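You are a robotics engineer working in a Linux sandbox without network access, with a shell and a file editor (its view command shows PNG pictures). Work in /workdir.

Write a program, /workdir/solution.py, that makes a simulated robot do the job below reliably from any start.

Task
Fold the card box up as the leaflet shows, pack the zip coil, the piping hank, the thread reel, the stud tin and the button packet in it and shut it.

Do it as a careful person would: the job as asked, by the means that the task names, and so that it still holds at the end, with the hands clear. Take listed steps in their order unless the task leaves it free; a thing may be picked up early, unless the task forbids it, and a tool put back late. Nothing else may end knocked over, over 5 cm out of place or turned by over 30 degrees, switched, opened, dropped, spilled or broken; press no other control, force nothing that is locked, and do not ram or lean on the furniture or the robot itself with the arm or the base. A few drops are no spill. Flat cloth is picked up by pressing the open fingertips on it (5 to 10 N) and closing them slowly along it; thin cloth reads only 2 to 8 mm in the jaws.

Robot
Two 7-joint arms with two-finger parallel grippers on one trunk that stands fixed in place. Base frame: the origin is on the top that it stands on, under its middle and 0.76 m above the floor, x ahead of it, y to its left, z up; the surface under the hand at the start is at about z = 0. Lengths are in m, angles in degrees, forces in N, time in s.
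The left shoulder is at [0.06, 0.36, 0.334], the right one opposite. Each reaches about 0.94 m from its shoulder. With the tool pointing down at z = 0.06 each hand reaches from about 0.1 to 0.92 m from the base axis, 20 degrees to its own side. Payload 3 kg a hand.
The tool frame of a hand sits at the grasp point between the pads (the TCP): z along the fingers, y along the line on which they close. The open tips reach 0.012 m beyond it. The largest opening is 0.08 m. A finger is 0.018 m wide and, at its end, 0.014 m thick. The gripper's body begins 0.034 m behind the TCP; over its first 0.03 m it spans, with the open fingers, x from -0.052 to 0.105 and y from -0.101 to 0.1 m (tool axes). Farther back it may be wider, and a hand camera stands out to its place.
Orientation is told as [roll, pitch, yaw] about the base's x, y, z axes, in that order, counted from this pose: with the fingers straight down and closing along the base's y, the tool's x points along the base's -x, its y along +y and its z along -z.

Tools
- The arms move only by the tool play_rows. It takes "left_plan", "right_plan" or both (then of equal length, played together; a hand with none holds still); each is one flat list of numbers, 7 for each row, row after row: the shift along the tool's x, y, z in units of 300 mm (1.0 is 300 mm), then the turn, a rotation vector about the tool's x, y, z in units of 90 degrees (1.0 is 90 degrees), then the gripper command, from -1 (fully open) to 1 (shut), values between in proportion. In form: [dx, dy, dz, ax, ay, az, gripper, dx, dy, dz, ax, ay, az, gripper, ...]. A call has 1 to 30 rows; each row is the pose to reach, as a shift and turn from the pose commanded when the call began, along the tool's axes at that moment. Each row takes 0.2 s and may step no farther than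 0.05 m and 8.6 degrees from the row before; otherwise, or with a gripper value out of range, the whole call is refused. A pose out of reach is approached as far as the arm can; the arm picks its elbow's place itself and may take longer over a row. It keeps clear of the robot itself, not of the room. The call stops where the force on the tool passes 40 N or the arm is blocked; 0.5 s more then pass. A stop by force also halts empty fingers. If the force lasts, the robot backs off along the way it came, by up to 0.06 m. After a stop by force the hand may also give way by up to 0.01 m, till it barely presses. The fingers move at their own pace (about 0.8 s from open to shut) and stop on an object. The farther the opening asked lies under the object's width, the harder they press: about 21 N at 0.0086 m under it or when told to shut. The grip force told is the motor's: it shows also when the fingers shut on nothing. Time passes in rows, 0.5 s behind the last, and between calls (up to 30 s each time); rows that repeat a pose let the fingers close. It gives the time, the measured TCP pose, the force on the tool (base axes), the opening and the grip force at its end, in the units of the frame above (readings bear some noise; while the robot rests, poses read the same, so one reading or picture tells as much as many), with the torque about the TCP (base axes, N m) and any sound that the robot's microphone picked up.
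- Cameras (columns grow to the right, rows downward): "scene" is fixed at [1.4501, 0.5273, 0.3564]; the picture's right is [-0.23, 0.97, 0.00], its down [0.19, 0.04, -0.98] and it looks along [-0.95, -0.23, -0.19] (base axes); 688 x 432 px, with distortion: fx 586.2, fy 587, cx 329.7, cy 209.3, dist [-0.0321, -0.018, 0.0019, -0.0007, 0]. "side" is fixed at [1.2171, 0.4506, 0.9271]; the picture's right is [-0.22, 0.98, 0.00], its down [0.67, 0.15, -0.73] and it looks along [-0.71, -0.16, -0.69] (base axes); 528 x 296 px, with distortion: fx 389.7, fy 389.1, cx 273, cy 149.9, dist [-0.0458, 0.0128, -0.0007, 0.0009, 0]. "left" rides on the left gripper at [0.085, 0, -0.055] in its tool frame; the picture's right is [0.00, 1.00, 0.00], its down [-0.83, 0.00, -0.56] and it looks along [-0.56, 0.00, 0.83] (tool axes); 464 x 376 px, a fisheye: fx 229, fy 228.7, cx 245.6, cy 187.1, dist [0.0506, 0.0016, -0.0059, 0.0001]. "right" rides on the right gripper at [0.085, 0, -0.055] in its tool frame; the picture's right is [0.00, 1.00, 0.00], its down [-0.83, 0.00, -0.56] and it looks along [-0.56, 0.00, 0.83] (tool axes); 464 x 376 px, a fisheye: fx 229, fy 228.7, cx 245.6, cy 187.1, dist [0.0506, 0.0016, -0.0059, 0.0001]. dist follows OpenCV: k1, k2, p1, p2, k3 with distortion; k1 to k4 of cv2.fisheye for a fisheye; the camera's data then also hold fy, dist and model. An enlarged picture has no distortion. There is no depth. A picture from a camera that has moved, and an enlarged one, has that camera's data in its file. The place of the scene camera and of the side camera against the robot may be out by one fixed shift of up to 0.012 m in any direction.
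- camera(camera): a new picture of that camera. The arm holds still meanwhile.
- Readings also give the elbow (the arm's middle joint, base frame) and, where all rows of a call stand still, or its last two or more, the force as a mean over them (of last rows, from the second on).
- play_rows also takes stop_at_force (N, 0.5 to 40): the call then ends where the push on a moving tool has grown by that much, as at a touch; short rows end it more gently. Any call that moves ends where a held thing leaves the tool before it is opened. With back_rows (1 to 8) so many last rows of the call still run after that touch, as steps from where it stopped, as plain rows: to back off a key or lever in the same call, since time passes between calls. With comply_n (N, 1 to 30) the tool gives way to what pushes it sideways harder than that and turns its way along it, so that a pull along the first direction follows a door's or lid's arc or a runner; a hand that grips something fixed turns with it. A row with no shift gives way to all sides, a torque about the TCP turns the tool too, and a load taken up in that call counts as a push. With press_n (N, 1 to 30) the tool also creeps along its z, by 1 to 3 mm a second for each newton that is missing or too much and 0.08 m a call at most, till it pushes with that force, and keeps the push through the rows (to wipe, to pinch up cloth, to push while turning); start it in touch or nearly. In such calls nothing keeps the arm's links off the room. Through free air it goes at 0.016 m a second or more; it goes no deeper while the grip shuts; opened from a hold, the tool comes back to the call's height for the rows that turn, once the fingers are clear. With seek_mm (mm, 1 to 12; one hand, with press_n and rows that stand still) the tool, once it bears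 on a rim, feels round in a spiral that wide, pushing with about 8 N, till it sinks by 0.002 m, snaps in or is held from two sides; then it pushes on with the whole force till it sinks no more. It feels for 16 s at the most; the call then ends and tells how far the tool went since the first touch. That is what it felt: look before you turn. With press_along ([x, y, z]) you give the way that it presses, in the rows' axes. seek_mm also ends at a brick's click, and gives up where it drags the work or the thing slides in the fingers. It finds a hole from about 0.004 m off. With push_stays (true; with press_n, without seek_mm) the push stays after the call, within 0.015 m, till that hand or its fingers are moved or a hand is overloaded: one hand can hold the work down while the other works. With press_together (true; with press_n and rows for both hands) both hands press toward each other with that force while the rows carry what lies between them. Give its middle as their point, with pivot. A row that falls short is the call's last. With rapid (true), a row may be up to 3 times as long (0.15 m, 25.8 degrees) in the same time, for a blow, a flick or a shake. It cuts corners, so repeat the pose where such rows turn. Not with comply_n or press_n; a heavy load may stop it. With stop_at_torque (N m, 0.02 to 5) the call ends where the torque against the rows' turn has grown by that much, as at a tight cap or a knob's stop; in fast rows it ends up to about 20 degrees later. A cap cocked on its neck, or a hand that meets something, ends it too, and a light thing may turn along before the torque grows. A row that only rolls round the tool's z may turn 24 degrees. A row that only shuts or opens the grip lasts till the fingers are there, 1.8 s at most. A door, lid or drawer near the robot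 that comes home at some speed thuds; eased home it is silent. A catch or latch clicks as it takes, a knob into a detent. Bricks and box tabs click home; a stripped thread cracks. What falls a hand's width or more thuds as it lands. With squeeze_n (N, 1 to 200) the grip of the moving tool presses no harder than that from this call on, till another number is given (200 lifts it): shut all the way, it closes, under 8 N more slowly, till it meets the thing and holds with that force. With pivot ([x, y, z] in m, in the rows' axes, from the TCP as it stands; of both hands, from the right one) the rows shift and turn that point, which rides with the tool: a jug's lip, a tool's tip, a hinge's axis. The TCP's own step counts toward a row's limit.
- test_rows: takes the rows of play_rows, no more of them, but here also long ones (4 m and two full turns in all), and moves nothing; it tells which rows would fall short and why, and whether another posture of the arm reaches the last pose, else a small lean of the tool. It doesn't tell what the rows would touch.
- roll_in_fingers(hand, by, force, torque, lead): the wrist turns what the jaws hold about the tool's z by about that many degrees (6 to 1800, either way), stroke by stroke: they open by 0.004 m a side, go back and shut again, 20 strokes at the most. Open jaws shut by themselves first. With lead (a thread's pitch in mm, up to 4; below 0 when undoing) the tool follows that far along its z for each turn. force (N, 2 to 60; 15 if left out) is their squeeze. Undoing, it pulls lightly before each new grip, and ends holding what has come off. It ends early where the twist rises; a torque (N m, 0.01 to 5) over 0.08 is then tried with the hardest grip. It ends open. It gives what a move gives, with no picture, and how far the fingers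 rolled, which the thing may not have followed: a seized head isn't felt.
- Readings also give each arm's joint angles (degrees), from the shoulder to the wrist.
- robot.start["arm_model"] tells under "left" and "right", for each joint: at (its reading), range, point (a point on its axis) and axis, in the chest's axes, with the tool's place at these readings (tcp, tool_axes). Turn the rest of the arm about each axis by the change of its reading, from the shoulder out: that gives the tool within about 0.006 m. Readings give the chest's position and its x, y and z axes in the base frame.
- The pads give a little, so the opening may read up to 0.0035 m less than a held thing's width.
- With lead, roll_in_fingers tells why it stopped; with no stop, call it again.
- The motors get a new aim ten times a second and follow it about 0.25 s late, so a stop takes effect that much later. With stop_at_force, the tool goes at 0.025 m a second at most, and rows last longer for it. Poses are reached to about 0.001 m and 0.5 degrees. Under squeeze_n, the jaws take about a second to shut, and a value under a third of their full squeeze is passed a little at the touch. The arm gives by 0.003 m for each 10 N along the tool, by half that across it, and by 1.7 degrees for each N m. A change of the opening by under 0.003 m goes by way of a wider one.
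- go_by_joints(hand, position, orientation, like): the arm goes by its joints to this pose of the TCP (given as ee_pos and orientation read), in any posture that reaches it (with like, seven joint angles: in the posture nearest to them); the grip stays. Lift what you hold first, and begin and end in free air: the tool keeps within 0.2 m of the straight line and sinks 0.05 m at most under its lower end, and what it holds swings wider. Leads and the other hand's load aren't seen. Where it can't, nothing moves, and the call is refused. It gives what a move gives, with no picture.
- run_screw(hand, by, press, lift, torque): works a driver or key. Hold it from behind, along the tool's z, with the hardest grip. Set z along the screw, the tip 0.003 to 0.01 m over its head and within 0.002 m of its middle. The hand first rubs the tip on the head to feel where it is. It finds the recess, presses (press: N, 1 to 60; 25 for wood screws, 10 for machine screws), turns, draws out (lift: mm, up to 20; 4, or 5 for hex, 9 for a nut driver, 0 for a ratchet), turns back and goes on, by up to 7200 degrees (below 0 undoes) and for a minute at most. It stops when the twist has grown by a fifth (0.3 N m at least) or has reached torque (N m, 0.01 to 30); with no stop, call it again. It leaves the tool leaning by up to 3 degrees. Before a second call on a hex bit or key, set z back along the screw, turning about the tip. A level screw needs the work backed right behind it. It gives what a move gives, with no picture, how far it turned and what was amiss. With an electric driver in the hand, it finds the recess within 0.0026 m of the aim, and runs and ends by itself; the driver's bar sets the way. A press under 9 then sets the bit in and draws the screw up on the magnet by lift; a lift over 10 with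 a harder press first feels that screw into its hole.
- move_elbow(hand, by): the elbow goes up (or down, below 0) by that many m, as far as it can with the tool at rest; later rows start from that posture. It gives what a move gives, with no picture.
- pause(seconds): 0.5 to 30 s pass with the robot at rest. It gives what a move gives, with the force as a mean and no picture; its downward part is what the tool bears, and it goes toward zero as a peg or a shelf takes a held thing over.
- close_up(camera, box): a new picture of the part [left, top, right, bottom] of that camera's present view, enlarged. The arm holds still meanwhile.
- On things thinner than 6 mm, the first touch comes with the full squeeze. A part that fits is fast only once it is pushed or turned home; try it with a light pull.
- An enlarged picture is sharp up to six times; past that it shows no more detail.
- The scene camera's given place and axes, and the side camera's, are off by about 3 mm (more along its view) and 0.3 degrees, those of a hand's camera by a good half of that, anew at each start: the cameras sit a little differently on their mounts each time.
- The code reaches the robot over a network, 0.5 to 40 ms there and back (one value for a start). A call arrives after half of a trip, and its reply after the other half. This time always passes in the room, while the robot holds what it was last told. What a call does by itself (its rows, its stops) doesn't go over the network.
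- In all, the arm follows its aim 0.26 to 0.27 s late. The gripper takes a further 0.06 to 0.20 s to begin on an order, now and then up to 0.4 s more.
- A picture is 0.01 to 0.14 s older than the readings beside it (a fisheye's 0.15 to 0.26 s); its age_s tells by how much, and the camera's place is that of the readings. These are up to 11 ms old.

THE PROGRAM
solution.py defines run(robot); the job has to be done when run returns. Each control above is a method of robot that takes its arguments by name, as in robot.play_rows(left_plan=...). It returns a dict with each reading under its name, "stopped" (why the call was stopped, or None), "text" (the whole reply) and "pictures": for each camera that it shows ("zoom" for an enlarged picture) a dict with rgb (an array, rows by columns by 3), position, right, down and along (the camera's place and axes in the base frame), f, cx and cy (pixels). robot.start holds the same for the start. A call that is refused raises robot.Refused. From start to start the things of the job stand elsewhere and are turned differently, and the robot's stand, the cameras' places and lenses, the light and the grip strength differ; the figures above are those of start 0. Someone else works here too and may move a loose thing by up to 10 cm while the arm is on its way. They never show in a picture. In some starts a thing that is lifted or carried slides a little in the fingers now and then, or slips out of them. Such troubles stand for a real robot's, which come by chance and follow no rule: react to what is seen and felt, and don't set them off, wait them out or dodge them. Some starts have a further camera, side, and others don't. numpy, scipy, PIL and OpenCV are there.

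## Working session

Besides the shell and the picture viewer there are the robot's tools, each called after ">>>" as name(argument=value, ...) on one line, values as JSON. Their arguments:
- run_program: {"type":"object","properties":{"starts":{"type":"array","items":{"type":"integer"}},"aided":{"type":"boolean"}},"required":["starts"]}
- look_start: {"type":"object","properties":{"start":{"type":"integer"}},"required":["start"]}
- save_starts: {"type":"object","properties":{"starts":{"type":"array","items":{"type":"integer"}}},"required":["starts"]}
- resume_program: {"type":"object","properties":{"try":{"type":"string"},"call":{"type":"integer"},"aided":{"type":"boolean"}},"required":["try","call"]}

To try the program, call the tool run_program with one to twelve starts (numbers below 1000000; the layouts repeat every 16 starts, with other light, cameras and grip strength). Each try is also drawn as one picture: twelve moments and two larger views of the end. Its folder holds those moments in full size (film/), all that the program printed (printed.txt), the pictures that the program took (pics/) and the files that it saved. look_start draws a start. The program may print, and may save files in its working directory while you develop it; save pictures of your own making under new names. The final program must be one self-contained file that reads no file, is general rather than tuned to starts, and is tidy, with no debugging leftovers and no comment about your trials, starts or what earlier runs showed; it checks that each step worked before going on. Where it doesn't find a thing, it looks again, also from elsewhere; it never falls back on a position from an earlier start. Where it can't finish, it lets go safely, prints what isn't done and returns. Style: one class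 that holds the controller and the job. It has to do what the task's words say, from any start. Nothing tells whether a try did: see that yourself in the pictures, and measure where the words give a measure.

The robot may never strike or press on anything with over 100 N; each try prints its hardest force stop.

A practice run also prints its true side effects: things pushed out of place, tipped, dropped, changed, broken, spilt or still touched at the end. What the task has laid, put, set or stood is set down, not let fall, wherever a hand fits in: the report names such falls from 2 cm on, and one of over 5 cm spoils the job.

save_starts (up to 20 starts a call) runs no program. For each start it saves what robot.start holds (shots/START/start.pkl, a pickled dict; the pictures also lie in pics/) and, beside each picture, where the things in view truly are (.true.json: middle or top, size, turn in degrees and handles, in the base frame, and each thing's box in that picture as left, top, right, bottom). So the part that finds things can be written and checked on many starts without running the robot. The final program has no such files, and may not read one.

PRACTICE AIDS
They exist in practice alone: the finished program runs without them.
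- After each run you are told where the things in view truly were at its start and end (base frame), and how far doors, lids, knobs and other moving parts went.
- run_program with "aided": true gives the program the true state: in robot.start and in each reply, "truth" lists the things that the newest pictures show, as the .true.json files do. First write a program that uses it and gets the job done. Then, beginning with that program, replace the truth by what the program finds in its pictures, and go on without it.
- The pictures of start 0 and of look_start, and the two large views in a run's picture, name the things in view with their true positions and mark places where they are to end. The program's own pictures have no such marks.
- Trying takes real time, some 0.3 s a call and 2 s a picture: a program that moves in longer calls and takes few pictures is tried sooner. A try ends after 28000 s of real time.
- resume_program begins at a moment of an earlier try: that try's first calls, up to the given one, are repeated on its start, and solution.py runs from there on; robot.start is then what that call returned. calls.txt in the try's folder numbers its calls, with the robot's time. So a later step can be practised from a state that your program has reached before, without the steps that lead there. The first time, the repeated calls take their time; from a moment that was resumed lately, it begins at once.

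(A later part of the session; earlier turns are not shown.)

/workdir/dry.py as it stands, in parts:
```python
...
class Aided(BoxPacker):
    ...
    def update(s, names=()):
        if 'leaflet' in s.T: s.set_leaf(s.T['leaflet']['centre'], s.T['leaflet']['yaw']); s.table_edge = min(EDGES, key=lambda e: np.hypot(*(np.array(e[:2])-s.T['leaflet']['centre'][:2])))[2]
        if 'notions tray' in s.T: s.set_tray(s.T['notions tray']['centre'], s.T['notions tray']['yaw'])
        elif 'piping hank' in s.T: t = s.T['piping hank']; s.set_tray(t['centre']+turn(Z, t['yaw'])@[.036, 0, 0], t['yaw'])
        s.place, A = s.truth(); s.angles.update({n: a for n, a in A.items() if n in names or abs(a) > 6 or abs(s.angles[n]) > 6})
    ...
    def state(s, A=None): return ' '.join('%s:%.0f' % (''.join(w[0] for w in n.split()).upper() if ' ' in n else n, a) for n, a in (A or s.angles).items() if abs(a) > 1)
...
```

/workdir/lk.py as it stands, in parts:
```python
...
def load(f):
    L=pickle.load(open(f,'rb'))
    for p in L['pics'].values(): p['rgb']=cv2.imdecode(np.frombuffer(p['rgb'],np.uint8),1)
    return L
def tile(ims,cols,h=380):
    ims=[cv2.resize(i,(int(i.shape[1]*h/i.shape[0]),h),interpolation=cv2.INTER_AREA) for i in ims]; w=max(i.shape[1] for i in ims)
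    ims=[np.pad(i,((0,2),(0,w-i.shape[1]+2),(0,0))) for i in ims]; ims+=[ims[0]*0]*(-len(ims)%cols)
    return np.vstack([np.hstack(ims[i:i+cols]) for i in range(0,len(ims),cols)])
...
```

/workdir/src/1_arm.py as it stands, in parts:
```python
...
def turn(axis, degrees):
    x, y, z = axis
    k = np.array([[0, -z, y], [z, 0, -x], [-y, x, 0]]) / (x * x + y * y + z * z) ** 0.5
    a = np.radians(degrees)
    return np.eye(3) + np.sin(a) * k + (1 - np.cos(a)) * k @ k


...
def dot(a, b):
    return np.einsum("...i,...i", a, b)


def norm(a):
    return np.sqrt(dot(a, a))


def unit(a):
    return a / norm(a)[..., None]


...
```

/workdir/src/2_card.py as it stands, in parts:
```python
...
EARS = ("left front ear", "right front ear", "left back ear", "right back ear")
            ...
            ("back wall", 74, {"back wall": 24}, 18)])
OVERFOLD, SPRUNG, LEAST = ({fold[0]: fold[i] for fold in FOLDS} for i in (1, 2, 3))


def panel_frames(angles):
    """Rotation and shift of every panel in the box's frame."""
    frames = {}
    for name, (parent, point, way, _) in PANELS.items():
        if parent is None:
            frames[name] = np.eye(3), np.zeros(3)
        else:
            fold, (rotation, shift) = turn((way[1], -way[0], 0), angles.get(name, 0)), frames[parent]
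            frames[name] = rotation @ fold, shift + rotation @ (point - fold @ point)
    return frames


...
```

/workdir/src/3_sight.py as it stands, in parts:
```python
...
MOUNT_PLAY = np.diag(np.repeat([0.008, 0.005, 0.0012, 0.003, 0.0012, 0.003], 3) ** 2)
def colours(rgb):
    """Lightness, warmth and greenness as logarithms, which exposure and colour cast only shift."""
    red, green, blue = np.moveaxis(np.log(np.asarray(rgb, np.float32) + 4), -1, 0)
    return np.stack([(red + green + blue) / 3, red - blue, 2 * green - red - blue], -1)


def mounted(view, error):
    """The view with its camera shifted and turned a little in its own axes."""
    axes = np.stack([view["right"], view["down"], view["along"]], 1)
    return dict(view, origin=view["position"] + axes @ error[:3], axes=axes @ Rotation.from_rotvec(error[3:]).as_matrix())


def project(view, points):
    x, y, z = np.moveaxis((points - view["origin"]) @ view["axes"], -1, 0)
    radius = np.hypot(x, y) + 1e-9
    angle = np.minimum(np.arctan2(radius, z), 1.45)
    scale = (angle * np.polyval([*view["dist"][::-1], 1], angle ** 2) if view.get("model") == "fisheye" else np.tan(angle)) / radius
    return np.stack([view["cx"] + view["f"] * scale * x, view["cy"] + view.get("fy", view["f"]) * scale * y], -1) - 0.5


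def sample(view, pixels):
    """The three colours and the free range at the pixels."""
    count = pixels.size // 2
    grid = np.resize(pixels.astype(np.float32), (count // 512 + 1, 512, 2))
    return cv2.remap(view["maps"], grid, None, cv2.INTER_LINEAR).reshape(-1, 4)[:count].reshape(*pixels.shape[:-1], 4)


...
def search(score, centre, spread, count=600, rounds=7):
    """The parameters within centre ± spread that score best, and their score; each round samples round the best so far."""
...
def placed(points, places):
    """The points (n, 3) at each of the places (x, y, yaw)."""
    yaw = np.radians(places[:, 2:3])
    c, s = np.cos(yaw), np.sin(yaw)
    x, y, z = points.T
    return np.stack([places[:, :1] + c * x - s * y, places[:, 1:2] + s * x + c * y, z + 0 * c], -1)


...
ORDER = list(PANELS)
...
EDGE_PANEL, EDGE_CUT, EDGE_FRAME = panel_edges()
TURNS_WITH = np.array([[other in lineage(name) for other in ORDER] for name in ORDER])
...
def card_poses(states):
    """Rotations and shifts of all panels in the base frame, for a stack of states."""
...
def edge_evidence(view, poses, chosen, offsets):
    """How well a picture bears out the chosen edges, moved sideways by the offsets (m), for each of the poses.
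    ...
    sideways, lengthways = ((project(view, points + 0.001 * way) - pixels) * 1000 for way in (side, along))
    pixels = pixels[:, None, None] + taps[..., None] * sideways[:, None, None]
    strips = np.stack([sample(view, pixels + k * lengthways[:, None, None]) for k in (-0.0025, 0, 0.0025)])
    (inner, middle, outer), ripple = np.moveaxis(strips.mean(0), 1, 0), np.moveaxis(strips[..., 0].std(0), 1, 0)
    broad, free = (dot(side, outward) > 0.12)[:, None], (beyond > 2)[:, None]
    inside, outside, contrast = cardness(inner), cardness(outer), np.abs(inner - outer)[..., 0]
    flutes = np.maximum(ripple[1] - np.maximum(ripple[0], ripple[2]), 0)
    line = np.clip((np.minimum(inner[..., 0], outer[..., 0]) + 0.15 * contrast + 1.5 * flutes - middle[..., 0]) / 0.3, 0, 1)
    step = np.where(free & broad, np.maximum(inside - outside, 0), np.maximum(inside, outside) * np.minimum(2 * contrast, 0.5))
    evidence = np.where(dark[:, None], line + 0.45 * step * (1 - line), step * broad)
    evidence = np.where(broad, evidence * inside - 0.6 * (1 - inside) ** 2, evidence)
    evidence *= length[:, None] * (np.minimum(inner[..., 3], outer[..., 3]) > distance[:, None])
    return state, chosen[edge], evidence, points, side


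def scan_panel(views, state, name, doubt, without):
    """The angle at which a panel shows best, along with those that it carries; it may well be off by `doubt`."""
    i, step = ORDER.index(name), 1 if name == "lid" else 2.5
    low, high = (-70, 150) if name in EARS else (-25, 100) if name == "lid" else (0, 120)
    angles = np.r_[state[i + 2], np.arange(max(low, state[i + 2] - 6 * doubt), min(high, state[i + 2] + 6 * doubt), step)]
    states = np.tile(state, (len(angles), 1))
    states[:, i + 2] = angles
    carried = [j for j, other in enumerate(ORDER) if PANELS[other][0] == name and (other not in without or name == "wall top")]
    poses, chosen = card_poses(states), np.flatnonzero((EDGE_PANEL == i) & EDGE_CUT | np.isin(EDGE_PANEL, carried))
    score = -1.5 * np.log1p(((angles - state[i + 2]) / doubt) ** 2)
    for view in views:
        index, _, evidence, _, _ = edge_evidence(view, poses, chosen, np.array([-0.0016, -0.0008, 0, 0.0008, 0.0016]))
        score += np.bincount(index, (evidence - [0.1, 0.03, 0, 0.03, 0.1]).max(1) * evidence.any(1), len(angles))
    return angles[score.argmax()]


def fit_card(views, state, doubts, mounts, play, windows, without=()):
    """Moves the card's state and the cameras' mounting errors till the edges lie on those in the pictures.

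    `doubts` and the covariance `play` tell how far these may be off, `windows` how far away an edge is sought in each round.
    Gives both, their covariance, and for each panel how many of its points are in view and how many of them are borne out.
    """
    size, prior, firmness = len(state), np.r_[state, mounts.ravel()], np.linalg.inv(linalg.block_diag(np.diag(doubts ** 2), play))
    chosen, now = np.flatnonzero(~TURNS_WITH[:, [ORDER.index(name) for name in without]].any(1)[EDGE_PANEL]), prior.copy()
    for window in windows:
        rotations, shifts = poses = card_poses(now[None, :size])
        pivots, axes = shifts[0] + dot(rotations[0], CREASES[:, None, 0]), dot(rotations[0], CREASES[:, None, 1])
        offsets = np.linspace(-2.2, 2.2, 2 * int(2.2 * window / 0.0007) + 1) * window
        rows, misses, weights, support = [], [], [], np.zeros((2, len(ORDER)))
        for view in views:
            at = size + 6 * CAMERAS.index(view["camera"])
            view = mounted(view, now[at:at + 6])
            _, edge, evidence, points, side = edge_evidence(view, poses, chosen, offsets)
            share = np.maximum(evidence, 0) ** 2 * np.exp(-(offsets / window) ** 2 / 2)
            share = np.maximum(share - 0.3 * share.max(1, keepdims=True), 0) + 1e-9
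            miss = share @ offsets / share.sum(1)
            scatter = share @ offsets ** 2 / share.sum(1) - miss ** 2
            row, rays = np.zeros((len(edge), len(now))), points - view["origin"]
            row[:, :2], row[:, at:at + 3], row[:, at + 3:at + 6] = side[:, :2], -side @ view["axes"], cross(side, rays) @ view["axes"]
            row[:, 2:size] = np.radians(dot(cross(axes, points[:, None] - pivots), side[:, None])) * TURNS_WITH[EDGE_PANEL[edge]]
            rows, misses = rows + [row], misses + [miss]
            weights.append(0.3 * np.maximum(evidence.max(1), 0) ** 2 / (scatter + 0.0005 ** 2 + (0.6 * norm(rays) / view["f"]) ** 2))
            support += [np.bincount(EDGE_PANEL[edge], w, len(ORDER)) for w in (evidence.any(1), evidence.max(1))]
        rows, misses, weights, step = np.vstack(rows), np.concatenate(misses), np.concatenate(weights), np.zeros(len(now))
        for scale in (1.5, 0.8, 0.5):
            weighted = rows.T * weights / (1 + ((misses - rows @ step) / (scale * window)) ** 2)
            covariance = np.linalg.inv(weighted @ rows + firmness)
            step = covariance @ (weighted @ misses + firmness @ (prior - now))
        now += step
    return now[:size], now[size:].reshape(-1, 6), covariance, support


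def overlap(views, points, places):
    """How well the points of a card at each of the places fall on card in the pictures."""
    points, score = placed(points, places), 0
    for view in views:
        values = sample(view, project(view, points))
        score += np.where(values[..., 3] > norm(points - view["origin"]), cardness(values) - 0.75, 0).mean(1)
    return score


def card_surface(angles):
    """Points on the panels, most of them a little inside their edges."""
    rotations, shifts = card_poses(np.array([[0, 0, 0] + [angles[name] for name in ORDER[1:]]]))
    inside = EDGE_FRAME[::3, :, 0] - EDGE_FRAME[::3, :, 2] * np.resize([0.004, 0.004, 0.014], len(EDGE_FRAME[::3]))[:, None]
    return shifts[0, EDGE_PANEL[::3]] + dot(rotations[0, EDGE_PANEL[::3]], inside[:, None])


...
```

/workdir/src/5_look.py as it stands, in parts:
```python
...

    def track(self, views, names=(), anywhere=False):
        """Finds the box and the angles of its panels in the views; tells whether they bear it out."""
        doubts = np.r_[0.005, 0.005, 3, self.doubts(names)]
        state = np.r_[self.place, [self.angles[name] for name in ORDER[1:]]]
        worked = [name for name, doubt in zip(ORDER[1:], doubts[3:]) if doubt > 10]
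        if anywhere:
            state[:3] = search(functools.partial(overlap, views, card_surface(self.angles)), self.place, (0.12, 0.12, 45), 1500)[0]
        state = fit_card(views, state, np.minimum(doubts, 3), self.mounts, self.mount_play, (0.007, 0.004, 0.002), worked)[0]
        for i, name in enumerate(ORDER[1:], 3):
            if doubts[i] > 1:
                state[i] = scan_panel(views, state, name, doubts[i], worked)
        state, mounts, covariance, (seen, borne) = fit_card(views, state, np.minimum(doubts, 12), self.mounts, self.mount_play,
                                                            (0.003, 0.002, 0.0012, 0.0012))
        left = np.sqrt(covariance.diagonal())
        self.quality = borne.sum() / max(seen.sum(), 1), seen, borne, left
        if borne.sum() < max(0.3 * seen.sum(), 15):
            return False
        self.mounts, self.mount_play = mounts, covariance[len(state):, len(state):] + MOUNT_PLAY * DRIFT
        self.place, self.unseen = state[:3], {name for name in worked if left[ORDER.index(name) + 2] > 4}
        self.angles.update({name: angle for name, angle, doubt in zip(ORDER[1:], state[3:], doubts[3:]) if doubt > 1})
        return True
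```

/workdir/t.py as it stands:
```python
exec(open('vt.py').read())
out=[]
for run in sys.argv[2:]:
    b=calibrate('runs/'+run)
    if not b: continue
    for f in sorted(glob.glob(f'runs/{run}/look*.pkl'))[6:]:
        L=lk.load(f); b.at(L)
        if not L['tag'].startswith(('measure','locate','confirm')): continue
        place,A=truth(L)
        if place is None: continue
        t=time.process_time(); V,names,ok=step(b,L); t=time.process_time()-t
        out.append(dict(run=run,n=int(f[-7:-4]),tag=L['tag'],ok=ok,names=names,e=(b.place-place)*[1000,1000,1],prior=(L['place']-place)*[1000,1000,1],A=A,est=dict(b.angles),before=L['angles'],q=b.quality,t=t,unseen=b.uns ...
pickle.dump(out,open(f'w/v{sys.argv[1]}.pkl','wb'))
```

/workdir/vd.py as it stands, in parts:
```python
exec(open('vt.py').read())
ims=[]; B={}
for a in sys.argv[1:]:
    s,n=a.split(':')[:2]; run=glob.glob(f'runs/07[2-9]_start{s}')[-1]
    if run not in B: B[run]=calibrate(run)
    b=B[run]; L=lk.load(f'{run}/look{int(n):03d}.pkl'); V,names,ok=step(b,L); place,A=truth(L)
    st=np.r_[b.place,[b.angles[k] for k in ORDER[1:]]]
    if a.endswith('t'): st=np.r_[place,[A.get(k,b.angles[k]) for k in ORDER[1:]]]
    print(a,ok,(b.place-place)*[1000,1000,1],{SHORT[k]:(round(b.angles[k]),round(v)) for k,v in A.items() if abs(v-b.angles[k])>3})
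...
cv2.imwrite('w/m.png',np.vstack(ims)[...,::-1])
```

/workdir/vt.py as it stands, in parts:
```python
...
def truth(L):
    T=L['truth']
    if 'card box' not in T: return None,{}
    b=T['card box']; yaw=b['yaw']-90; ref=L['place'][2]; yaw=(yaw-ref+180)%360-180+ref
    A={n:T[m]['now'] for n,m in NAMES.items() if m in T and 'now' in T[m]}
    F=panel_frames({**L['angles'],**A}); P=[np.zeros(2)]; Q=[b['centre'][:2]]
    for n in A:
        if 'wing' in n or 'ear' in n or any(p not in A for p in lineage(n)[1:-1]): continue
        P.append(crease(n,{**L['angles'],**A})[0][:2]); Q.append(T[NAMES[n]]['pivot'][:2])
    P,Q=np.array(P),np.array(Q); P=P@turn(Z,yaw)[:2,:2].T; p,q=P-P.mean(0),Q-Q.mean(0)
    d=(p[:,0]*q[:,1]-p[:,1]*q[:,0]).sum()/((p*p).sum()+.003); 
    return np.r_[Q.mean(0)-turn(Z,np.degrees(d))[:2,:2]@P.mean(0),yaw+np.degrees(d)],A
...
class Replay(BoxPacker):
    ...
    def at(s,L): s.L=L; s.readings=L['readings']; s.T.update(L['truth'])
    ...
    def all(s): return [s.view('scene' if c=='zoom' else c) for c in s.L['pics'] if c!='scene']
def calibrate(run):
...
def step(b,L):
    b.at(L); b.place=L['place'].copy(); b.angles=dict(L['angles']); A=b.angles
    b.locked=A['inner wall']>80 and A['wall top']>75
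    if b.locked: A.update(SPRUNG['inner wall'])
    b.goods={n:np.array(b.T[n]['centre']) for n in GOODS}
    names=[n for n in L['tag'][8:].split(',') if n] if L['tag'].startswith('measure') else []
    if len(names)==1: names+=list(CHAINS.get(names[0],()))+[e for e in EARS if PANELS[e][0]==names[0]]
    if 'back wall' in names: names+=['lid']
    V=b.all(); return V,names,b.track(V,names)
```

```bash
cd /workdir; python3 - <<'E'
s=open('src/3_sight.py').read()
a=s.index("def scan_panel"); b=s.index("def fit_card")
s=s[:a]+'''def scan_panel(views, state, name, doubt):
    """The angle at which a panel shows best, helped by those that it carries; it may well be off by `doubt`."""
    i, step = ORDER.index(name), 1.25 if name in ("lid", "front wall", "back wall") else 2.5
    low, high = (-70, 150) if name in EARS else (-25, 100) if name == "lid" else (0, 120)
    angles = np.r_[state[i + 2], np.arange(max(low, state[i + 2] - 5 * doubt), min(high, state[i + 2] + 5 * doubt), step)]
    states, sums = np.tile(state, (len(angles), 1)), np.zeros((len(angles), 2))
    states[:, i + 2] = angles
    own, carried = np.flatnonzero((EDGE_PANEL == i) & EDGE_CUT), np.flatnonzero(TURNS_WITH[EDGE_PANEL, i] & (EDGE_PANEL != i) & EDGE_CUT)
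    poses, chosen = card_poses(states), np.r_[own, carried[::1 + len(carried) // 40]]
    for view in views:
        index, edge, evidence, _, _ = edge_evidence(view, poses, chosen, np.array([-0.0016, -0.0008, 0, 0.0008, 0.0016]))
        np.add.at(sums, (index, 1 * (EDGE_PANEL[edge] != i)), (evidence - [0.2, 0.13, 0.1, 0.13, 0.2]).max(1) * evidence.any(1))
    return angles[(sums[:, 0] + np.maximum(sums[:, 1], 0.3 * sums[:, 1]) - 1.5 * np.log1p(((angles - state[i + 2]) / doubt) ** 2)).argmax()]


'''+s[b:]
open('src/3_sight.py','w').write(s)
s=open('src/5_look.py').read().replace("doubts[i], worked)","doubts[i])").replace("MOUNT_PLAY * DRIFT","MOUNT_PLAY / 5000");open('src/5_look.py','w').write(s)
E
(timeout 550 python3 t.py a $(cd runs; ls -d 073*) & timeout 550 python3 t.py b $(cd runs; ls -d 072*); wait); python3 vs.py ab 7
```

```text
1388 place med/90/max [ 0.7  1.4 51.5] [ 0.9  2.4 30.4] t 0.24 q [-44.2 -13.8  52.6  61.2]
FW 578 0.5 [0.5 0.8 2. ] | WT 589 -0.2 [0.8 3.6 7.1] | IW 570 1.0 [1.1 4.3 7. ] | BW 120 -0.8 [0.9 1.5 5.9] | lid 52 0.0 [ 1.1 18.4 33.5] | tuck 331 -0.8 [0.9 3.4 8.9] | LS 959 -0.3 [0.4 1.2 2.5] | LW 207 0.2 [0.8 4.1 6.9] | LFE 829 0.4 [0.4 1.  3.1] | LBE 1019 -0.3 [0.6 1.8 4.1] | RS 780 -0.4 [0.5 1.4 3. ] | RW 118 -0.4 [ 0.7  1.9 12.5] | RFE 693 0.4 [0.4 1.5 6.1] | RBE 850 -0.8 [ 0.9  2.1 15.5] | 
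32 25 confirm  q0.62 [ 0.4  0.2 -0.3] LS 86>94(86)s1
32 80 locate  q0.57 [-3.9 -0.6 -0.1]
32 85 measure lid,ba  q0.57 [0.4 0.6 0.1] [29.  2. -6.] RBE 94>76(94)s4
33 98 measure lid,ba  q0.61 [ 0.4  0.2 -0. ] [ 6.4 -0.2 -0.7] tuck 57>55(48)s2 RBE 94>78(93)s2
33 99 measure floor,  q0.53 [-1.   0.2  0. ] *lid 63>68(46)s1
34 90 measure lid,ba  q0.49 [ 0.6  0.9 -0.1] *lid 90>95(65)s1 tuck 58>55(46)s5 RBE 93>78(93)s2
34 91 measure floor,  q0.50 [-1.4  1.2  0.2] *lid 65>68(46)s1 *tuck 46>34(46)s1 *LW 90>100(90)s2 *RW 94>81(94)s5
37 88 locate  q0.62 [-3.6  0.2 -0.3]
37 98 measure lid,ba  q0.58 [ 0.2  0.7 -0.1] [ 7.   0.1 -0.8] tuck 59>62(48)s4 LBE 94>79(92)s2 RBE 95>78(93)s2
37 99 measure floor,  q0.48 [-1.2 -5.7 -0.3] *lid 63>65(47)s1 *LW 94>80(94)s1
39 38 measure front   q0.60 [-0.3 -0.9  0.2] *WT 90>82(90)s0 *IW 90>98(90)s0
39 39 confirm  q0.55 [-0.1 -1.2  0.1] WT 90>82(90)s0 IW 90>98(90)s0
39 40 locate  q0.62 [-0.6 -0.3  0.1] WT 90>82(90)s0 IW 90>98(90)s0
39 47 confirm  q0.58 [ 0.3 -0.1 -0.1] WT 90>82(89)s0 IW 90>98(90)s0
39 48 locate  q0.60 [-1.5 -0.4  0.2] IW 90>98(91)s0
40 87 measure lid,ba  q0.63 [0.1 0.6 0.2] [ 5.2 -0.5 -1. ] tuck 56>54(47)s3
40 88 measure floor,  q0.54 [-2.1  0.7  0.1] *lid 63>59(45)s1 *tuck 47>34(47)s1 *RW 94>103(94)s1
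42 86 measure lid,ba  q0.62 [ 0.2  0.8 -0.1] tuck 58>55(47)s3
42 87 measure floor,  q0.56 [-0.1  0.9 -0.2] *RW 93>103(93)s2
44 87 measure lid,ba  q0.50 [-0.3  0.4  0.3] [ 2.6 -6.   1.1] *lid 90>98(63)s1 tuck 55>55(47)s3 RW 89>79(90)s2
45 30 measure front   q0.61 [ 0.8 -0.5  0. ] *WT 0>4(11)s8
47 28 measure front   q0.52 [-0.9 -0.2 -0. ] *WT 0>2(9)s9
16 26 locate  q0.59 [-0.4  0.2 -0.1] [-12.    0.8   0.7] RBE -39>-34(6)s5
16 46 measure front   q0.61 [-0.5  0.  -0.2] *WT 30>28(18)s6 *IW 8>12(22)s7
16 92 locate  q0.61 [-3.7  0.2 -0.3]
16 99 measure lid,ba LOST q0.05 [62.8 -0.4 -0.4] [62.8 -0.4 -0.4] *BW 37>37(80)s4
16 100 measure floor,  q0.58 [-0.1  0.8  0.1] *LBE 95>83(95)s2
17 107 measure lid,ba LOST q-0.40 [-155.  -89.  -49.] [-155.  -89.  -49.]
17 108 measure floor, LOST q-0.41 [0. 0. 0.]
18 91 measure lid,ba LOST q-0.44 [ -43. -205.  -59.] [ -43. -205.  -59.]
18 92 measure floor, LOST q-0.37 [0. 0. 0.]
19 86 measure lid,ba  q0.65 [-0.8  0.1  0.1] [24.7  0.5 -0.3] tuck 57>57(65)s5
20 25 confirm  q0.63 [-0.4 -0.1  0. ] RBE -37>-62(-80)s5
20 29 confirm  q0.53 [0.2 0.1 0.2] RBE -80>-79(25)s5
20 95 measure lid,ba LOST q-0.29 [ 74. -65.  64.] [ 74. -65.  64.]
20 96 measure floor, LOST q-0.30 [37.  3. 18.] [37.  3. 18.]
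23 32 measure left s  q0.62 [-0.3 -1.2  0.1] RFE 77>77(88)s5
23 83 measure lid,ba LOST q-0.41 [ -90. -213.  -78.] [ -90. -213.  -78.]
23 84 measure floor, LOST q-0.39 [0. 0. 0.]
24 31 locate  q0.60 [-1.  -1.5  0. ] RFE 76>77(88)s5
24 86 measure lid,ba LOST q0.08 [ 3.  49.8 -0.8] [ 3.  49.8 -0.8] *lid 20>20(53)s7
25 28 locate  q0.60 [ 0.4 -0.9  0.1] RBE -35>-34(37)s5
26 24 locate  q0.57 [ 0.1 -0.   0.1] RBE -36>-36(49)s5
26 26 locate LOST q-0.19 [ 79.  -38.8 -47.2] [ 79.  -38.8 -47.2]
26 28 locate LOST q-0.13 [ 63.2 -35.1 -47.4] [ 63.2 -35.1 -47.4] LS 92>92(83)s3 LBE 109>109(95)s3
26 29 confirm  q0.54 [-4.1 -1.1 -0.6]
26 30 locate LOST q-0.16 [ 72.8 -43.4 -50.7] [ 72.8 -43.4 -50.7]
26 32 locate LOST q-0.14 [ 64.5 -40.  -48.6] [ 64.5 -40.  -48.6]
26 34 locate LOST q-0.15 [ 68.5 -43.7 -49.1] [ 68.5 -43.7 -49.1]
26 36 locate LOST q-0.15 [ 68.9 -43.7 -49.6] [ 68.9 -43.7 -49.6]
26 38 locate LOST q-0.12 [ 65.8 -40.4 -48.9] [ 65.8 -40.4 -48.9] LS 91>91(83)s3
26 40 locate LOST q-0.12 [ 64.4 -36.5 -48.3] [ 64.4 -36.5 -48.3]
27 50 measure right   q0.66 [-0.7 -0.4  0.1] *RW 90>52(88)s1
27 86 measure lid,ba  q0.62 [ 0.3 -0.2  0. ] [11.3 21.3  0.2] RBE 94>78(93)s2
27 87 measure floor,  q0.55 [-0.4 -2.  -0.6] *lid 59>61(43)s1
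29 22 locate  q0.61 [-1.   1.1 -0.2] LBE -35>-12(29)s3
29 27 confirm  q0.58 [0.5 0.6 0.1] RBE -49>-25(6)s5
29 87 measure lid,ba LOST q-0.40 [ -64. -347.  -57.] [ -64. -347.  -57.]
29 88 measure floor, LOST q-0.42 [0. 0. 0.]
```

```bash
cd /workdir; timeout 100 python3 vd.py 34:91 44:87 27:50
```

```text
34:91 True [-2.6 -0.7  0.1] {'lid': (68, 46), 'tuck': (34, 46), 'LW': (96, 90), 'RW': (81, 94)}
44:87 True [-0.6 -0.5  0.4] {'WT': (82, 85), 'lid': (97, 63), 'tuck': (56, 47), 'RBE': (98, 95)}
27:50 True [-0.7  0.4  0.1] {'RW': (50, 88)}
```

View /workdir/w/m.png

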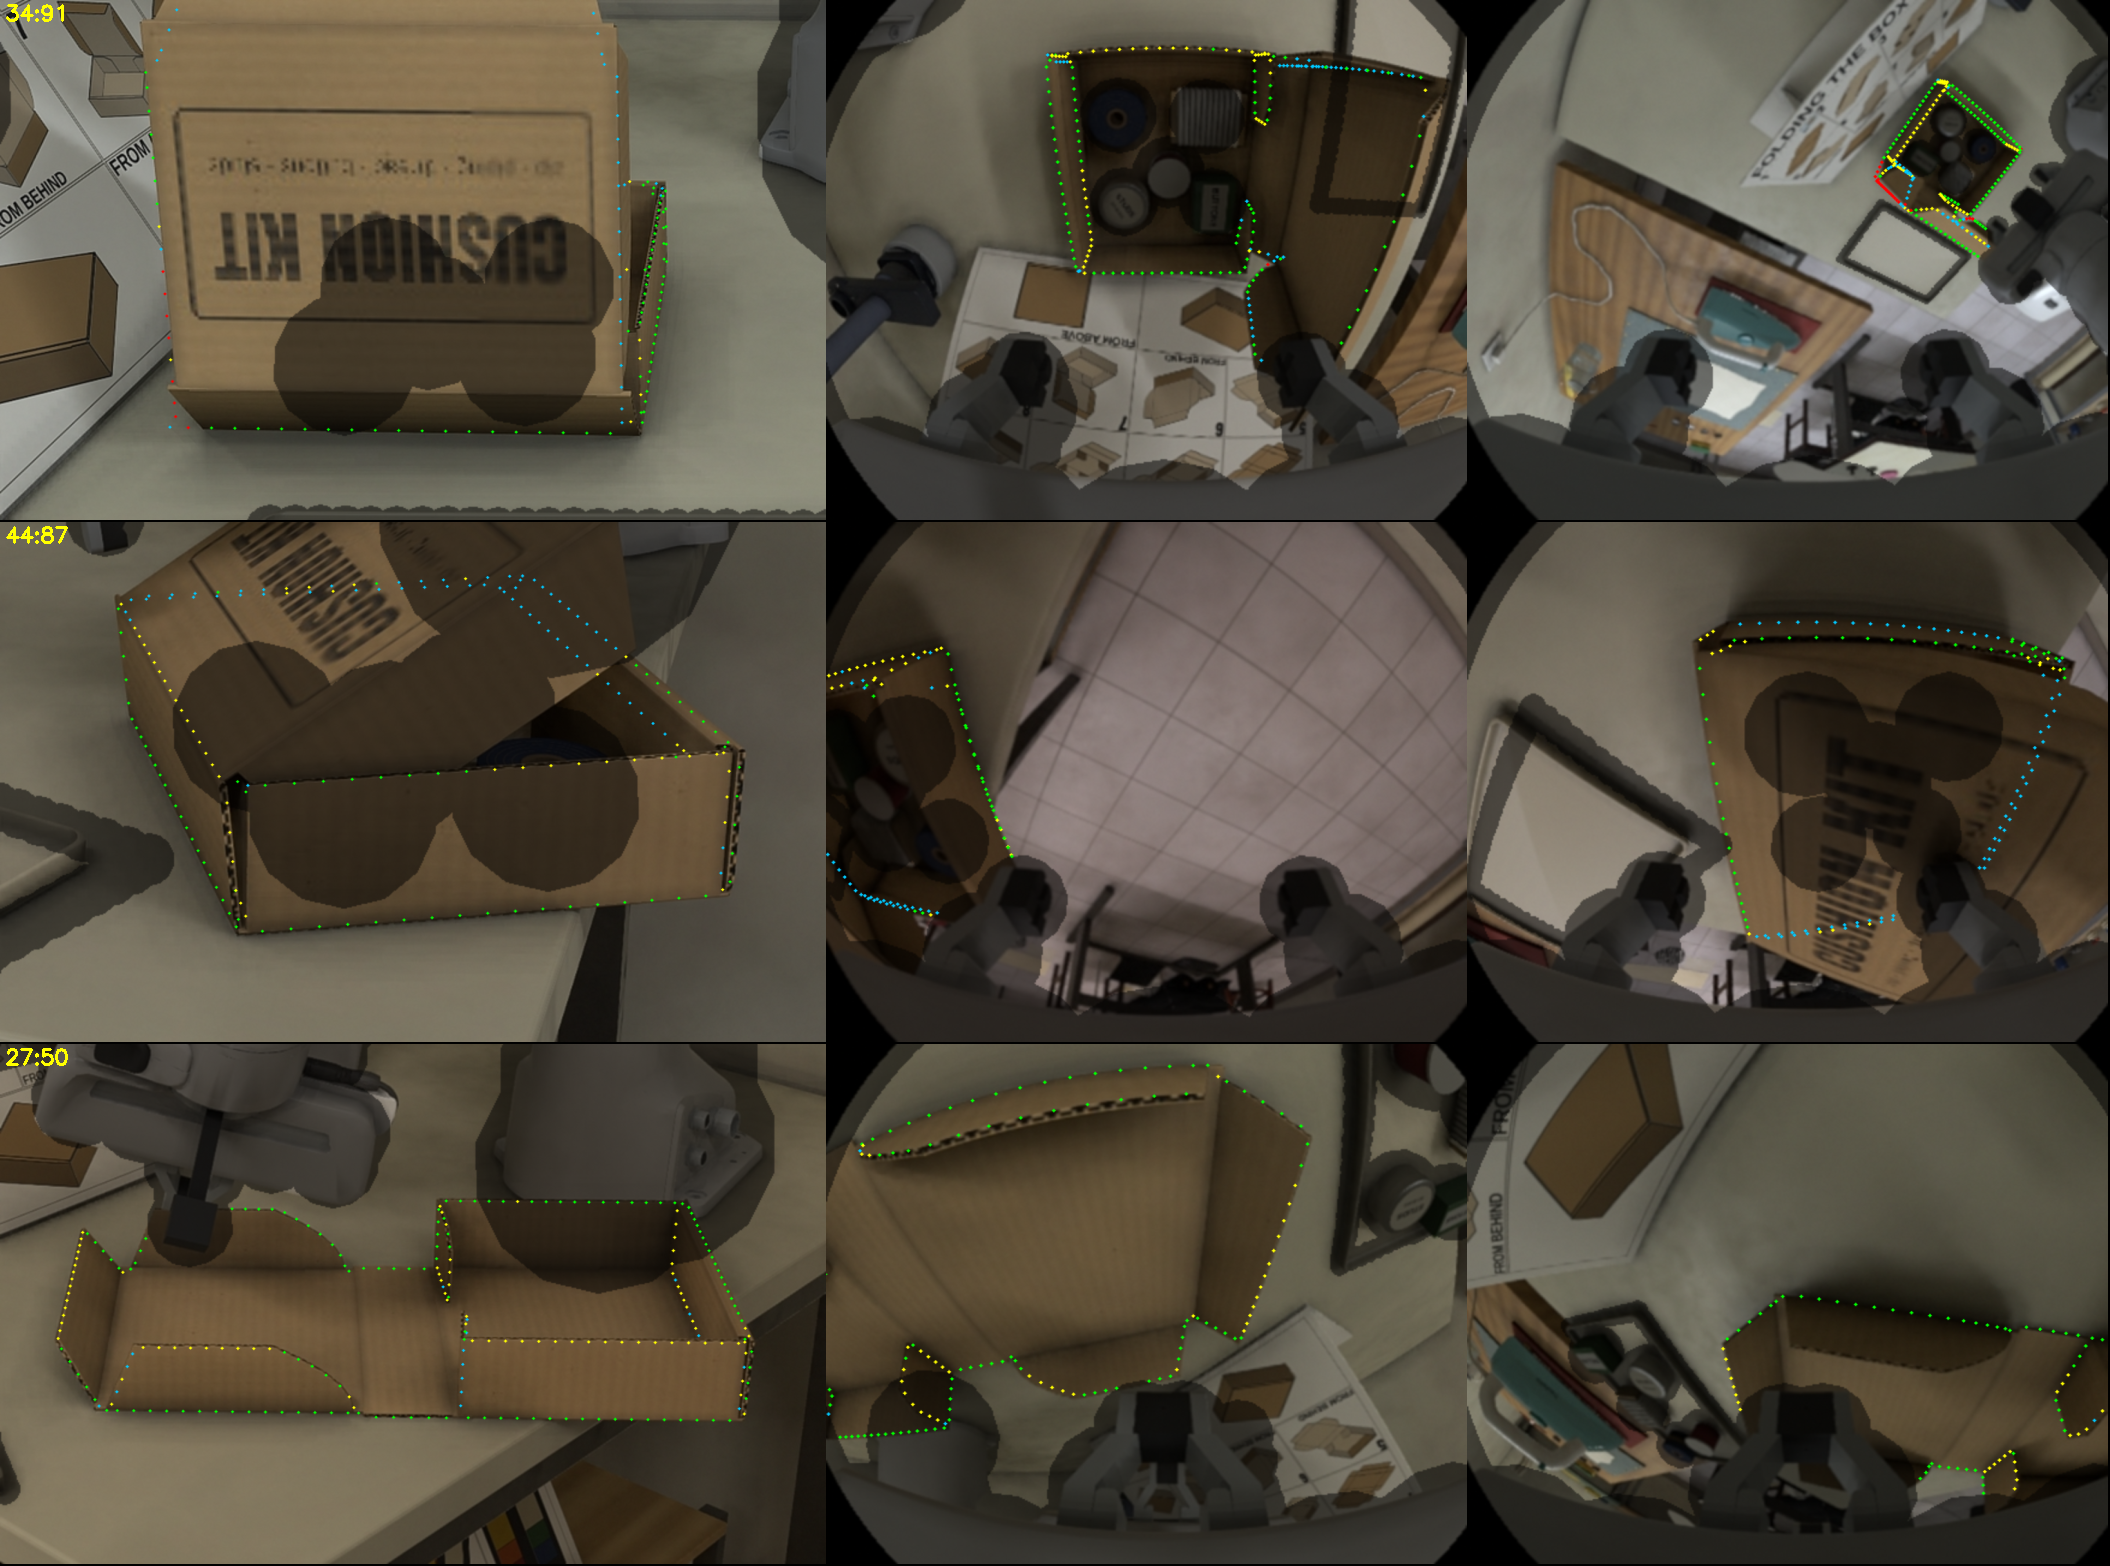

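```bash
cd /workdir; python3 - <<'E'
s=open('src/3_sight.py').read()
a=s.index("    step = np.where(free & broad"); b=s.index("    evidence *= length")
s=s[:a]+'''    step = np.where(free & broad, np.maximum(inside - outside, 0) - 0.3 * outside ** 2,
                    np.maximum(np.abs(inside - outside) * ~broad, np.maximum(inside, outside) * np.minimum(2 * contrast, 0.5)))
    evidence = np.where(dark[:, None], line + 0.7 * step * (1 - line), step * broad)
    evidence = np.where(broad, evidence * inside - 0.6 * (1 - inside) ** 2, evidence)
'''+s[b:]
s=s.replace("np.flatnonzero((EDGE_PANEL == i) & EDGE_CUT), np","np.flatnonzero(EDGE_PANEL == i), np")
s=s.replace('(-25, 100) if name == "lid"','(-25, 91) if name == "lid"')
s=s.replace('''def overlap(''','''def match_card(views, state, doubts, mounts, play):
    """Fits the panels whose angles are known, seeks the others one by one, and fits them all."""
    state = fit_card(views, state, np.minimum(doubts, 3), mounts, play, (0.007, 0.004, 0.002), doubts[2:] > 10)[0]
    for i, name in enumerate(ORDER[1:], 3):
        if doubts[i] > 1:
            state[i] = scan_panel(views, state, name, doubts[i])
    return fit_card(views, state, np.minimum(doubts, 12), mounts, play, (0.003, 0.002, 0.0012, 0.0012))


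def overlap(''')
s=s.replace("windows, without=()):","windows, without=False):").replace("~TURNS_WITH[:, [ORDER.index(name) for name in without]].any(1)[EDGE_PANEL]","~(TURNS_WITH & without).any(1)[EDGE_PANEL]")
s=s.replace("and for each panel how many of its points are in view and how many of them are borne out.","how many points of the edges are in view and how many of them are borne out.")
s=s.replace("np.zeros((2, len(ORDER)))","np.zeros(2)").replace("support += [np.bincount(EDGE_PANEL[edge], w, len(ORDER)) for w in (evidence.any(1), evidence.max(1))]","support += evidence.any(1).sum(), evidence[:, np.abs(offsets) < window].max(1).sum()")
open('src/3_sight.py','w').write(s)
s=open('src/5_look.py').read()
s=s[:s.index("    def track(")]+'''    def track(self, views, names=()):
        """Finds the box and the angles of its panels in the views; tells whether they bear it out."""
        doubts = np.r_[0.005, 0.005, 3, self.doubts(names)]
        guesses = [self.angles] + [{**self.angles, "back wall": wall, "lid": lid} for wall, lid in LID_GUESSES * ("lid" in names)]

        def match(place, angles):
            return match_card(views, np.r_[place, [angles[name] for name in ORDER[1:]]], doubts, self.mounts, self.mount_play)

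        def best(matches):
            return max(matches, key=lambda found: found[3][1] - 0.3 * found[3][0])

        found = best(match(self.place, angles) for angles in guesses)
        for spread in ((0.04, 0.04, 20), (0.13, 0.13, 60)):
            if found[3][1] < 0.48 * found[3][0]:
                found = best([found] + [match(search(functools.partial(overlap, views, card_surface(angles)), self.place, spread, 2000)[0], angles)
                                        for angles in guesses])
        state, mounts, covariance, (seen, borne) = found
        self.quality = borne / max(seen, 1), seen, borne, np.sqrt(covariance.diagonal())
        if borne < max(0.4 * seen, 15):
            return False
        self.mounts, self.mount_play = mounts, covariance[len(state):, len(state):] + MOUNT_PLAY / 5000
        self.place, self.unseen = state[:3], [name for name in names if covariance.diagonal()[ORDER.index(name) + 2] > 25]
        self.angles.update({name: angle for name, angle, doubt in zip(ORDER[1:], state[3:], doubts[3:]) if doubt > 1})
        return True
'''
open('src/5_look.py','w').write(s)
s=open('src/2_card.py').read()
s=s.replace('''def panel_frames(''','''# How back wall and lid may stand after they have been worked on.
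LID_GUESSES = [(25, 0), (45, 20), (52, 46), (84, 63)]


def panel_frames(''',1).replace("for i in (1, 2, 3))\n\n\n# How","for i in (1, 2, 3))\n# How")
open('src/2_card.py','w').write(s)
s=open('vt.py').read().replace("    if len(names)==1:","    if 'floor' in names: names=['back wall']\n    if len(names)==1:");open('vt.py','w').write(s)
E
cat > t2.py <<'E'
exec(open('vt.py').read())
S={}
def ring(r,z,n=12): a=np.linspace(0,6.283,n,endpoint=False); return np.c_[r*np.cos(a),r*np.sin(a),np.full(n,z)]/1000
def pts(l): return np.array(l)/1000
P={'thread reel':dict(top=ring(13,32),side=ring(18,18),ground=ring(27,4)),'stud tin':dict(label=ring(17.5,26),text=pts([(x,5,26) for x in range(-12,13,4)]),rim=ring(22.7,26),side=ring(25,14),ground=ring(32,4)),
'zip coil':dict(hole=ring(2,30),hub=ring(7,30),top=ring(17,30),side=ring(25,24),ground=ring(33,4)),'button packet':dict(label=pts([(x,y,28) for x in (-18,0,18) for y in (-9,9)]),text=pts([(x,0,28) for x in range(-18,19,4)]),top=pts([(x,y,28) for x in (-18,0,18) for y in (-16,16)]),side=pts([(27.5,0,16),(-27.5,0,16),(0,20,16),(0,-20,16)])),
'piping hank':dict(top=pts([(x,y,28) for x in (-18,0,18) for y in range(-22,23,3)]),end=pts([(x,y,25) for x in (-18,0,18) for y in (-30.5,30.5)]),side=pts([(x,y,16) for x in (-26,26) for y in range(-20,21,5)]),endside=pts([(0,33,15),(0,-33,15)]))}
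for run in sorted(glob.glob('runs/073*')):
    b=calibrate(run)
    for n in (2,3,4,5,6):
        L=lk.load(f'{run}/look{n:03d}.pkl'); b.at(L); b.goods={}; b.tray=None
        for v in b.all():
            def add(k,p):
                s=sample(v,project(v,p)); s=s[s[:,3]>norm(p-v['origin'])]
                if len(s): S.setdefault((k,v['camera']=='scene'),[]).append(np.median(s[:,:3],0) if 'text' not in k and 'hank' not in k else s[:,:3].mean(0))
            if n in (2,6):
                for g,parts in P.items():
                    t=b.T[g]
                    for k,p in parts.items():
                        q=placed(p,np.array([[*t['centre'][:2],t['yaw']]]))[0]
                        if 'side' in k or k=='ground': q=q[dot(unit((q-t['centre'])*[1,1,0]),unit(v['origin']-q))>.3]
                        add(g+' '+k,q)
            t=b.T['leaflet']; c=np.array(t['centre'])-turn(Z,t['yaw'])@Y*.0965; pl=np.array([[*c[:2],t['yaw']]])
            add('leaflet',placed(np.array([(s,h*.5,h*.866) for s in np.linspace(-.19,.19,20) for h in np.linspace(.02,.28,14)]),pl)[0])
            add('table',placed(np.array([(s,-.02,0) for s in np.linspace(-.19,.19,20)]),pl)[0])
            add('floor',np.array([(x,.56,0) for x in np.linspace(.4,.6,20)]))
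for k,v in sorted(S.items()): print('%-26s'%k[0],'scene' if k[1] else 'hand ',len(v),(np.median(v,0)*100).round(),(np.std(v,0)*100).round())
for i in range(16):
    st=pickle.load(open(f'shots/{i}/start.pkl','rb')); p=st['pictures']['scene']; T={t['name']:t for t in (lambda d:d['things'] if isinstance(d,dict) else d)(__import__('json').load(open(glob.glob(f'shots/{i}/pics/*scene.true.json')[0])))}
    v=mounted(p,np.zeros(6)); v['maps']=np.dstack([colours(p['rgb']),np.ones(p['rgb'].shape[:2],np.float32)]); t=T['card box']
    q=placed(np.array([(x,y,.003) for x in np.linspace(0,.12,9) for y in np.linspace(-.06,.06,9)]),np.array([[*t['centre'][:2],t['yaw']-90]]))[0]
    tab=np.array([(x,y,0) for x in np.linspace(.1,.6,30) for y in np.linspace(0,.42,30)])
    s=sample(v,project(v,tab))[:,:3]; c=np.median(sample(v,project(v,q))[:,:3],0)
    print(i,(np.median(v['maps'][...,:3].reshape(-1,3),0)-c)*100,(np.percentile(s[:,1],[80,90,95])-c[1])*100,p['position']*100,T['leaflet']['yaw'],T['notions tray']['yaw'] if 'notions tray' in T else '')
E
(timeout 550 python3 t.py a $(cd runs; ls -d 073*) & (timeout 200 python3 t2.py; timeout 380 python3 t.py b 072_start16 072_start17 072_start19 072_start20 072_start24 072_start26 072_start27 072_start29); wait); python3 vs.py ab 7
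```

```text
1167 place med/90/max [0.7 1.4 2.6] [0.9 2.3 4. ] t 0.41 q [-47.   44.4  50.5  59.6]
FW 494 0.5 [0.5 0.8 2.2] | WT 501 -0.2 [0.8 3.9 7.1] | IW 482 0.8 [1.1 4.2 7.3] | BW 98 -0.6 [0.7 1.4 2.5] | lid 50 -0.2 [1. 2. 4.] | tuck 286 -0.9 [1.  3.2 7.6] | LS 815 -0.2 [0.4 1.3 2.3] | LW 183 0.2 [0.8 4.  6.2] | LFE 697 0.4 [0.4 1.3 4.7] | LBE 851 -0.3 [0.6 1.8 4.4] | RS 657 -0.4 [0.5 1.3 2.6] | RW 99 -0.3 [0.6 1.8 4.5] | RFE 589 0.4 [0.4 1.5 5.4] | RBE 713 -0.9 [ 0.9  2.1 15.4] | 
32 35 measure left s  q0.61 [-0.8 -2.  -0.2] *RS 82>109(92)s1 RFE 78>78(88)s5
32 80 locate  q0.48 [-4.  -0.6 -0.1]
33 98 measure lid,ba  q0.53 [0.4 0.2 0. ] [ 6.4 -0.2 -0.7] tuck 57>56(48)s2 RBE 94>78(93)s2
34 90 measure lid,ba  q0.50 [ 0.6  0.9 -0.1] tuck 58>55(46)s4 RBE 93>77(93)s2
37 88 locate  q0.58 [-3.6  0.2 -0.2]
37 98 measure lid,ba  q0.55 [ 0.2  0.7 -0.1] [ 7.   0.1 -0.8] LBE 94>79(92)s2 RBE 95>78(93)s2
39 34 measure left s  q0.56 [-0.1 -0.9  0.2] RFE 76>76(87)s4
39 38 measure front   q0.58 [-0.3 -0.9  0.2] *WT 90>82(90)s0 *IW 90>98(90)s0
39 39 confirm  q0.51 [ 0.  -1.3  0.2] WT 90>82(90)s0 IW 90>98(90)s0
39 40 locate  q0.60 [-0.3 -0.4  0.1] WT 90>82(90)s0 IW 90>98(90)s0
39 47 confirm  q0.57 [ 0.2 -0.2 -0.1] WT 90>82(89)s0 IW 90>98(90)s0
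39 48 locate  q0.58 [-1.5 -0.3  0.1] IW 90>98(91)s0
44 30 measure front   q0.60 [-1.  -0.3  0.1] *WT 0>2(9)s9
44 87 measure lid,ba  q0.54 [-0.2  0.5  0.2] [ 2.6 -6.   1.1] tuck 55>67(47)s3
44 88 measure floor,  q0.50 [ 0.6  0.1 -0.1] LW 89>81(89)s3
45 30 measure front   q0.58 [ 0.8 -0.6 -0. ] *WT 0>4(11)s8
47 28 measure front   q0.50 [-1.1 -0.4 -0. ] *WT 0>2(9)s9
16 26 locate  q0.59 [-0.3  0.3 -0. ] [-12.    0.8   0.7] RBE -39>-39(6)s5
16 46 measure front   q0.56 [-0.3  0.  -0.1] *WT 30>28(18)s6 *IW 8>12(22)s7
16 92 locate  q0.55 [-3.6  0.2 -0.2]
17 107 measure lid,ba LOST q-0.44 [-155.  -89.  -49.] [-155.  -89.  -49.]
17 108 measure floor, LOST q-0.30 [0. 0. 0.]
19 86 measure lid,ba  q0.61 [-0.8  0.1  0.1] [24.7  0.5 -0.3] tuck 57>57(65)s5
20 25 confirm  q0.59 [-0.4  0.1  0. ] RBE -37>-63(-80)s5
20 29 confirm  q0.52 [0.3 0.1 0.2] RBE -80>-55(25)s5
20 90 confirm  q0.55 [ 0.6  0.4 -0.2] LW 88>96(88)s2
20 95 measure lid,ba LOST q-0.47 [ 74. -65.  64.] [ 74. -65.  64.]
20 96 measure floor, LOST q-0.37 [37.  3. 18.] [37.  3. 18.]
24 31 locate  q0.56 [-0.7 -1.6  0. ] RFE 76>77(88)s5
26 24 locate  q0.54 [0.1 0.  0.1] RBE -36>-48(49)s5
26 28 locate  q0.45 [-0.4 -2.2 -0.1] [ 63.2 -35.1 -47.4] LS 92>72(83)s1
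27 16 measure left f  q0.63 [-0.6 -0.5 -0. ] *LFE 76>95(77)s3
27 50 measure right   q0.66 [-0.7 -0.5  0.1] *RW 90>52(88)s1
27 86 measure lid,ba  q0.54 [-0.  -0.   0.1] [11.3 21.3  0.2] RBE 94>78(93)s1
29 22 locate  q0.58 [-1.   1.1 -0.2] LBE -35>-12(29)s3
29 27 confirm  q0.52 [0.5 0.7 0.1] RBE -49>-50(6)s5
29 87 measure lid,ba LOST q-0.42 [ -64. -347.  -57.] [ -64. -347.  -57.]
29 88 measure floor, LOST q-0.44 [0. 0. 0.]
Traceback (most recent call last):
  File "/workdir/t2.py", line 23, in <module>
    t=b.T['leaflet']; c=np.array(t['centre'])-turn(Z,t['yaw'])@Y*.0965; pl=np.array([[*c[:2],t['yaw']]])
      ~~~^^^^^^^^^^^
KeyError: 'leaflet'
```

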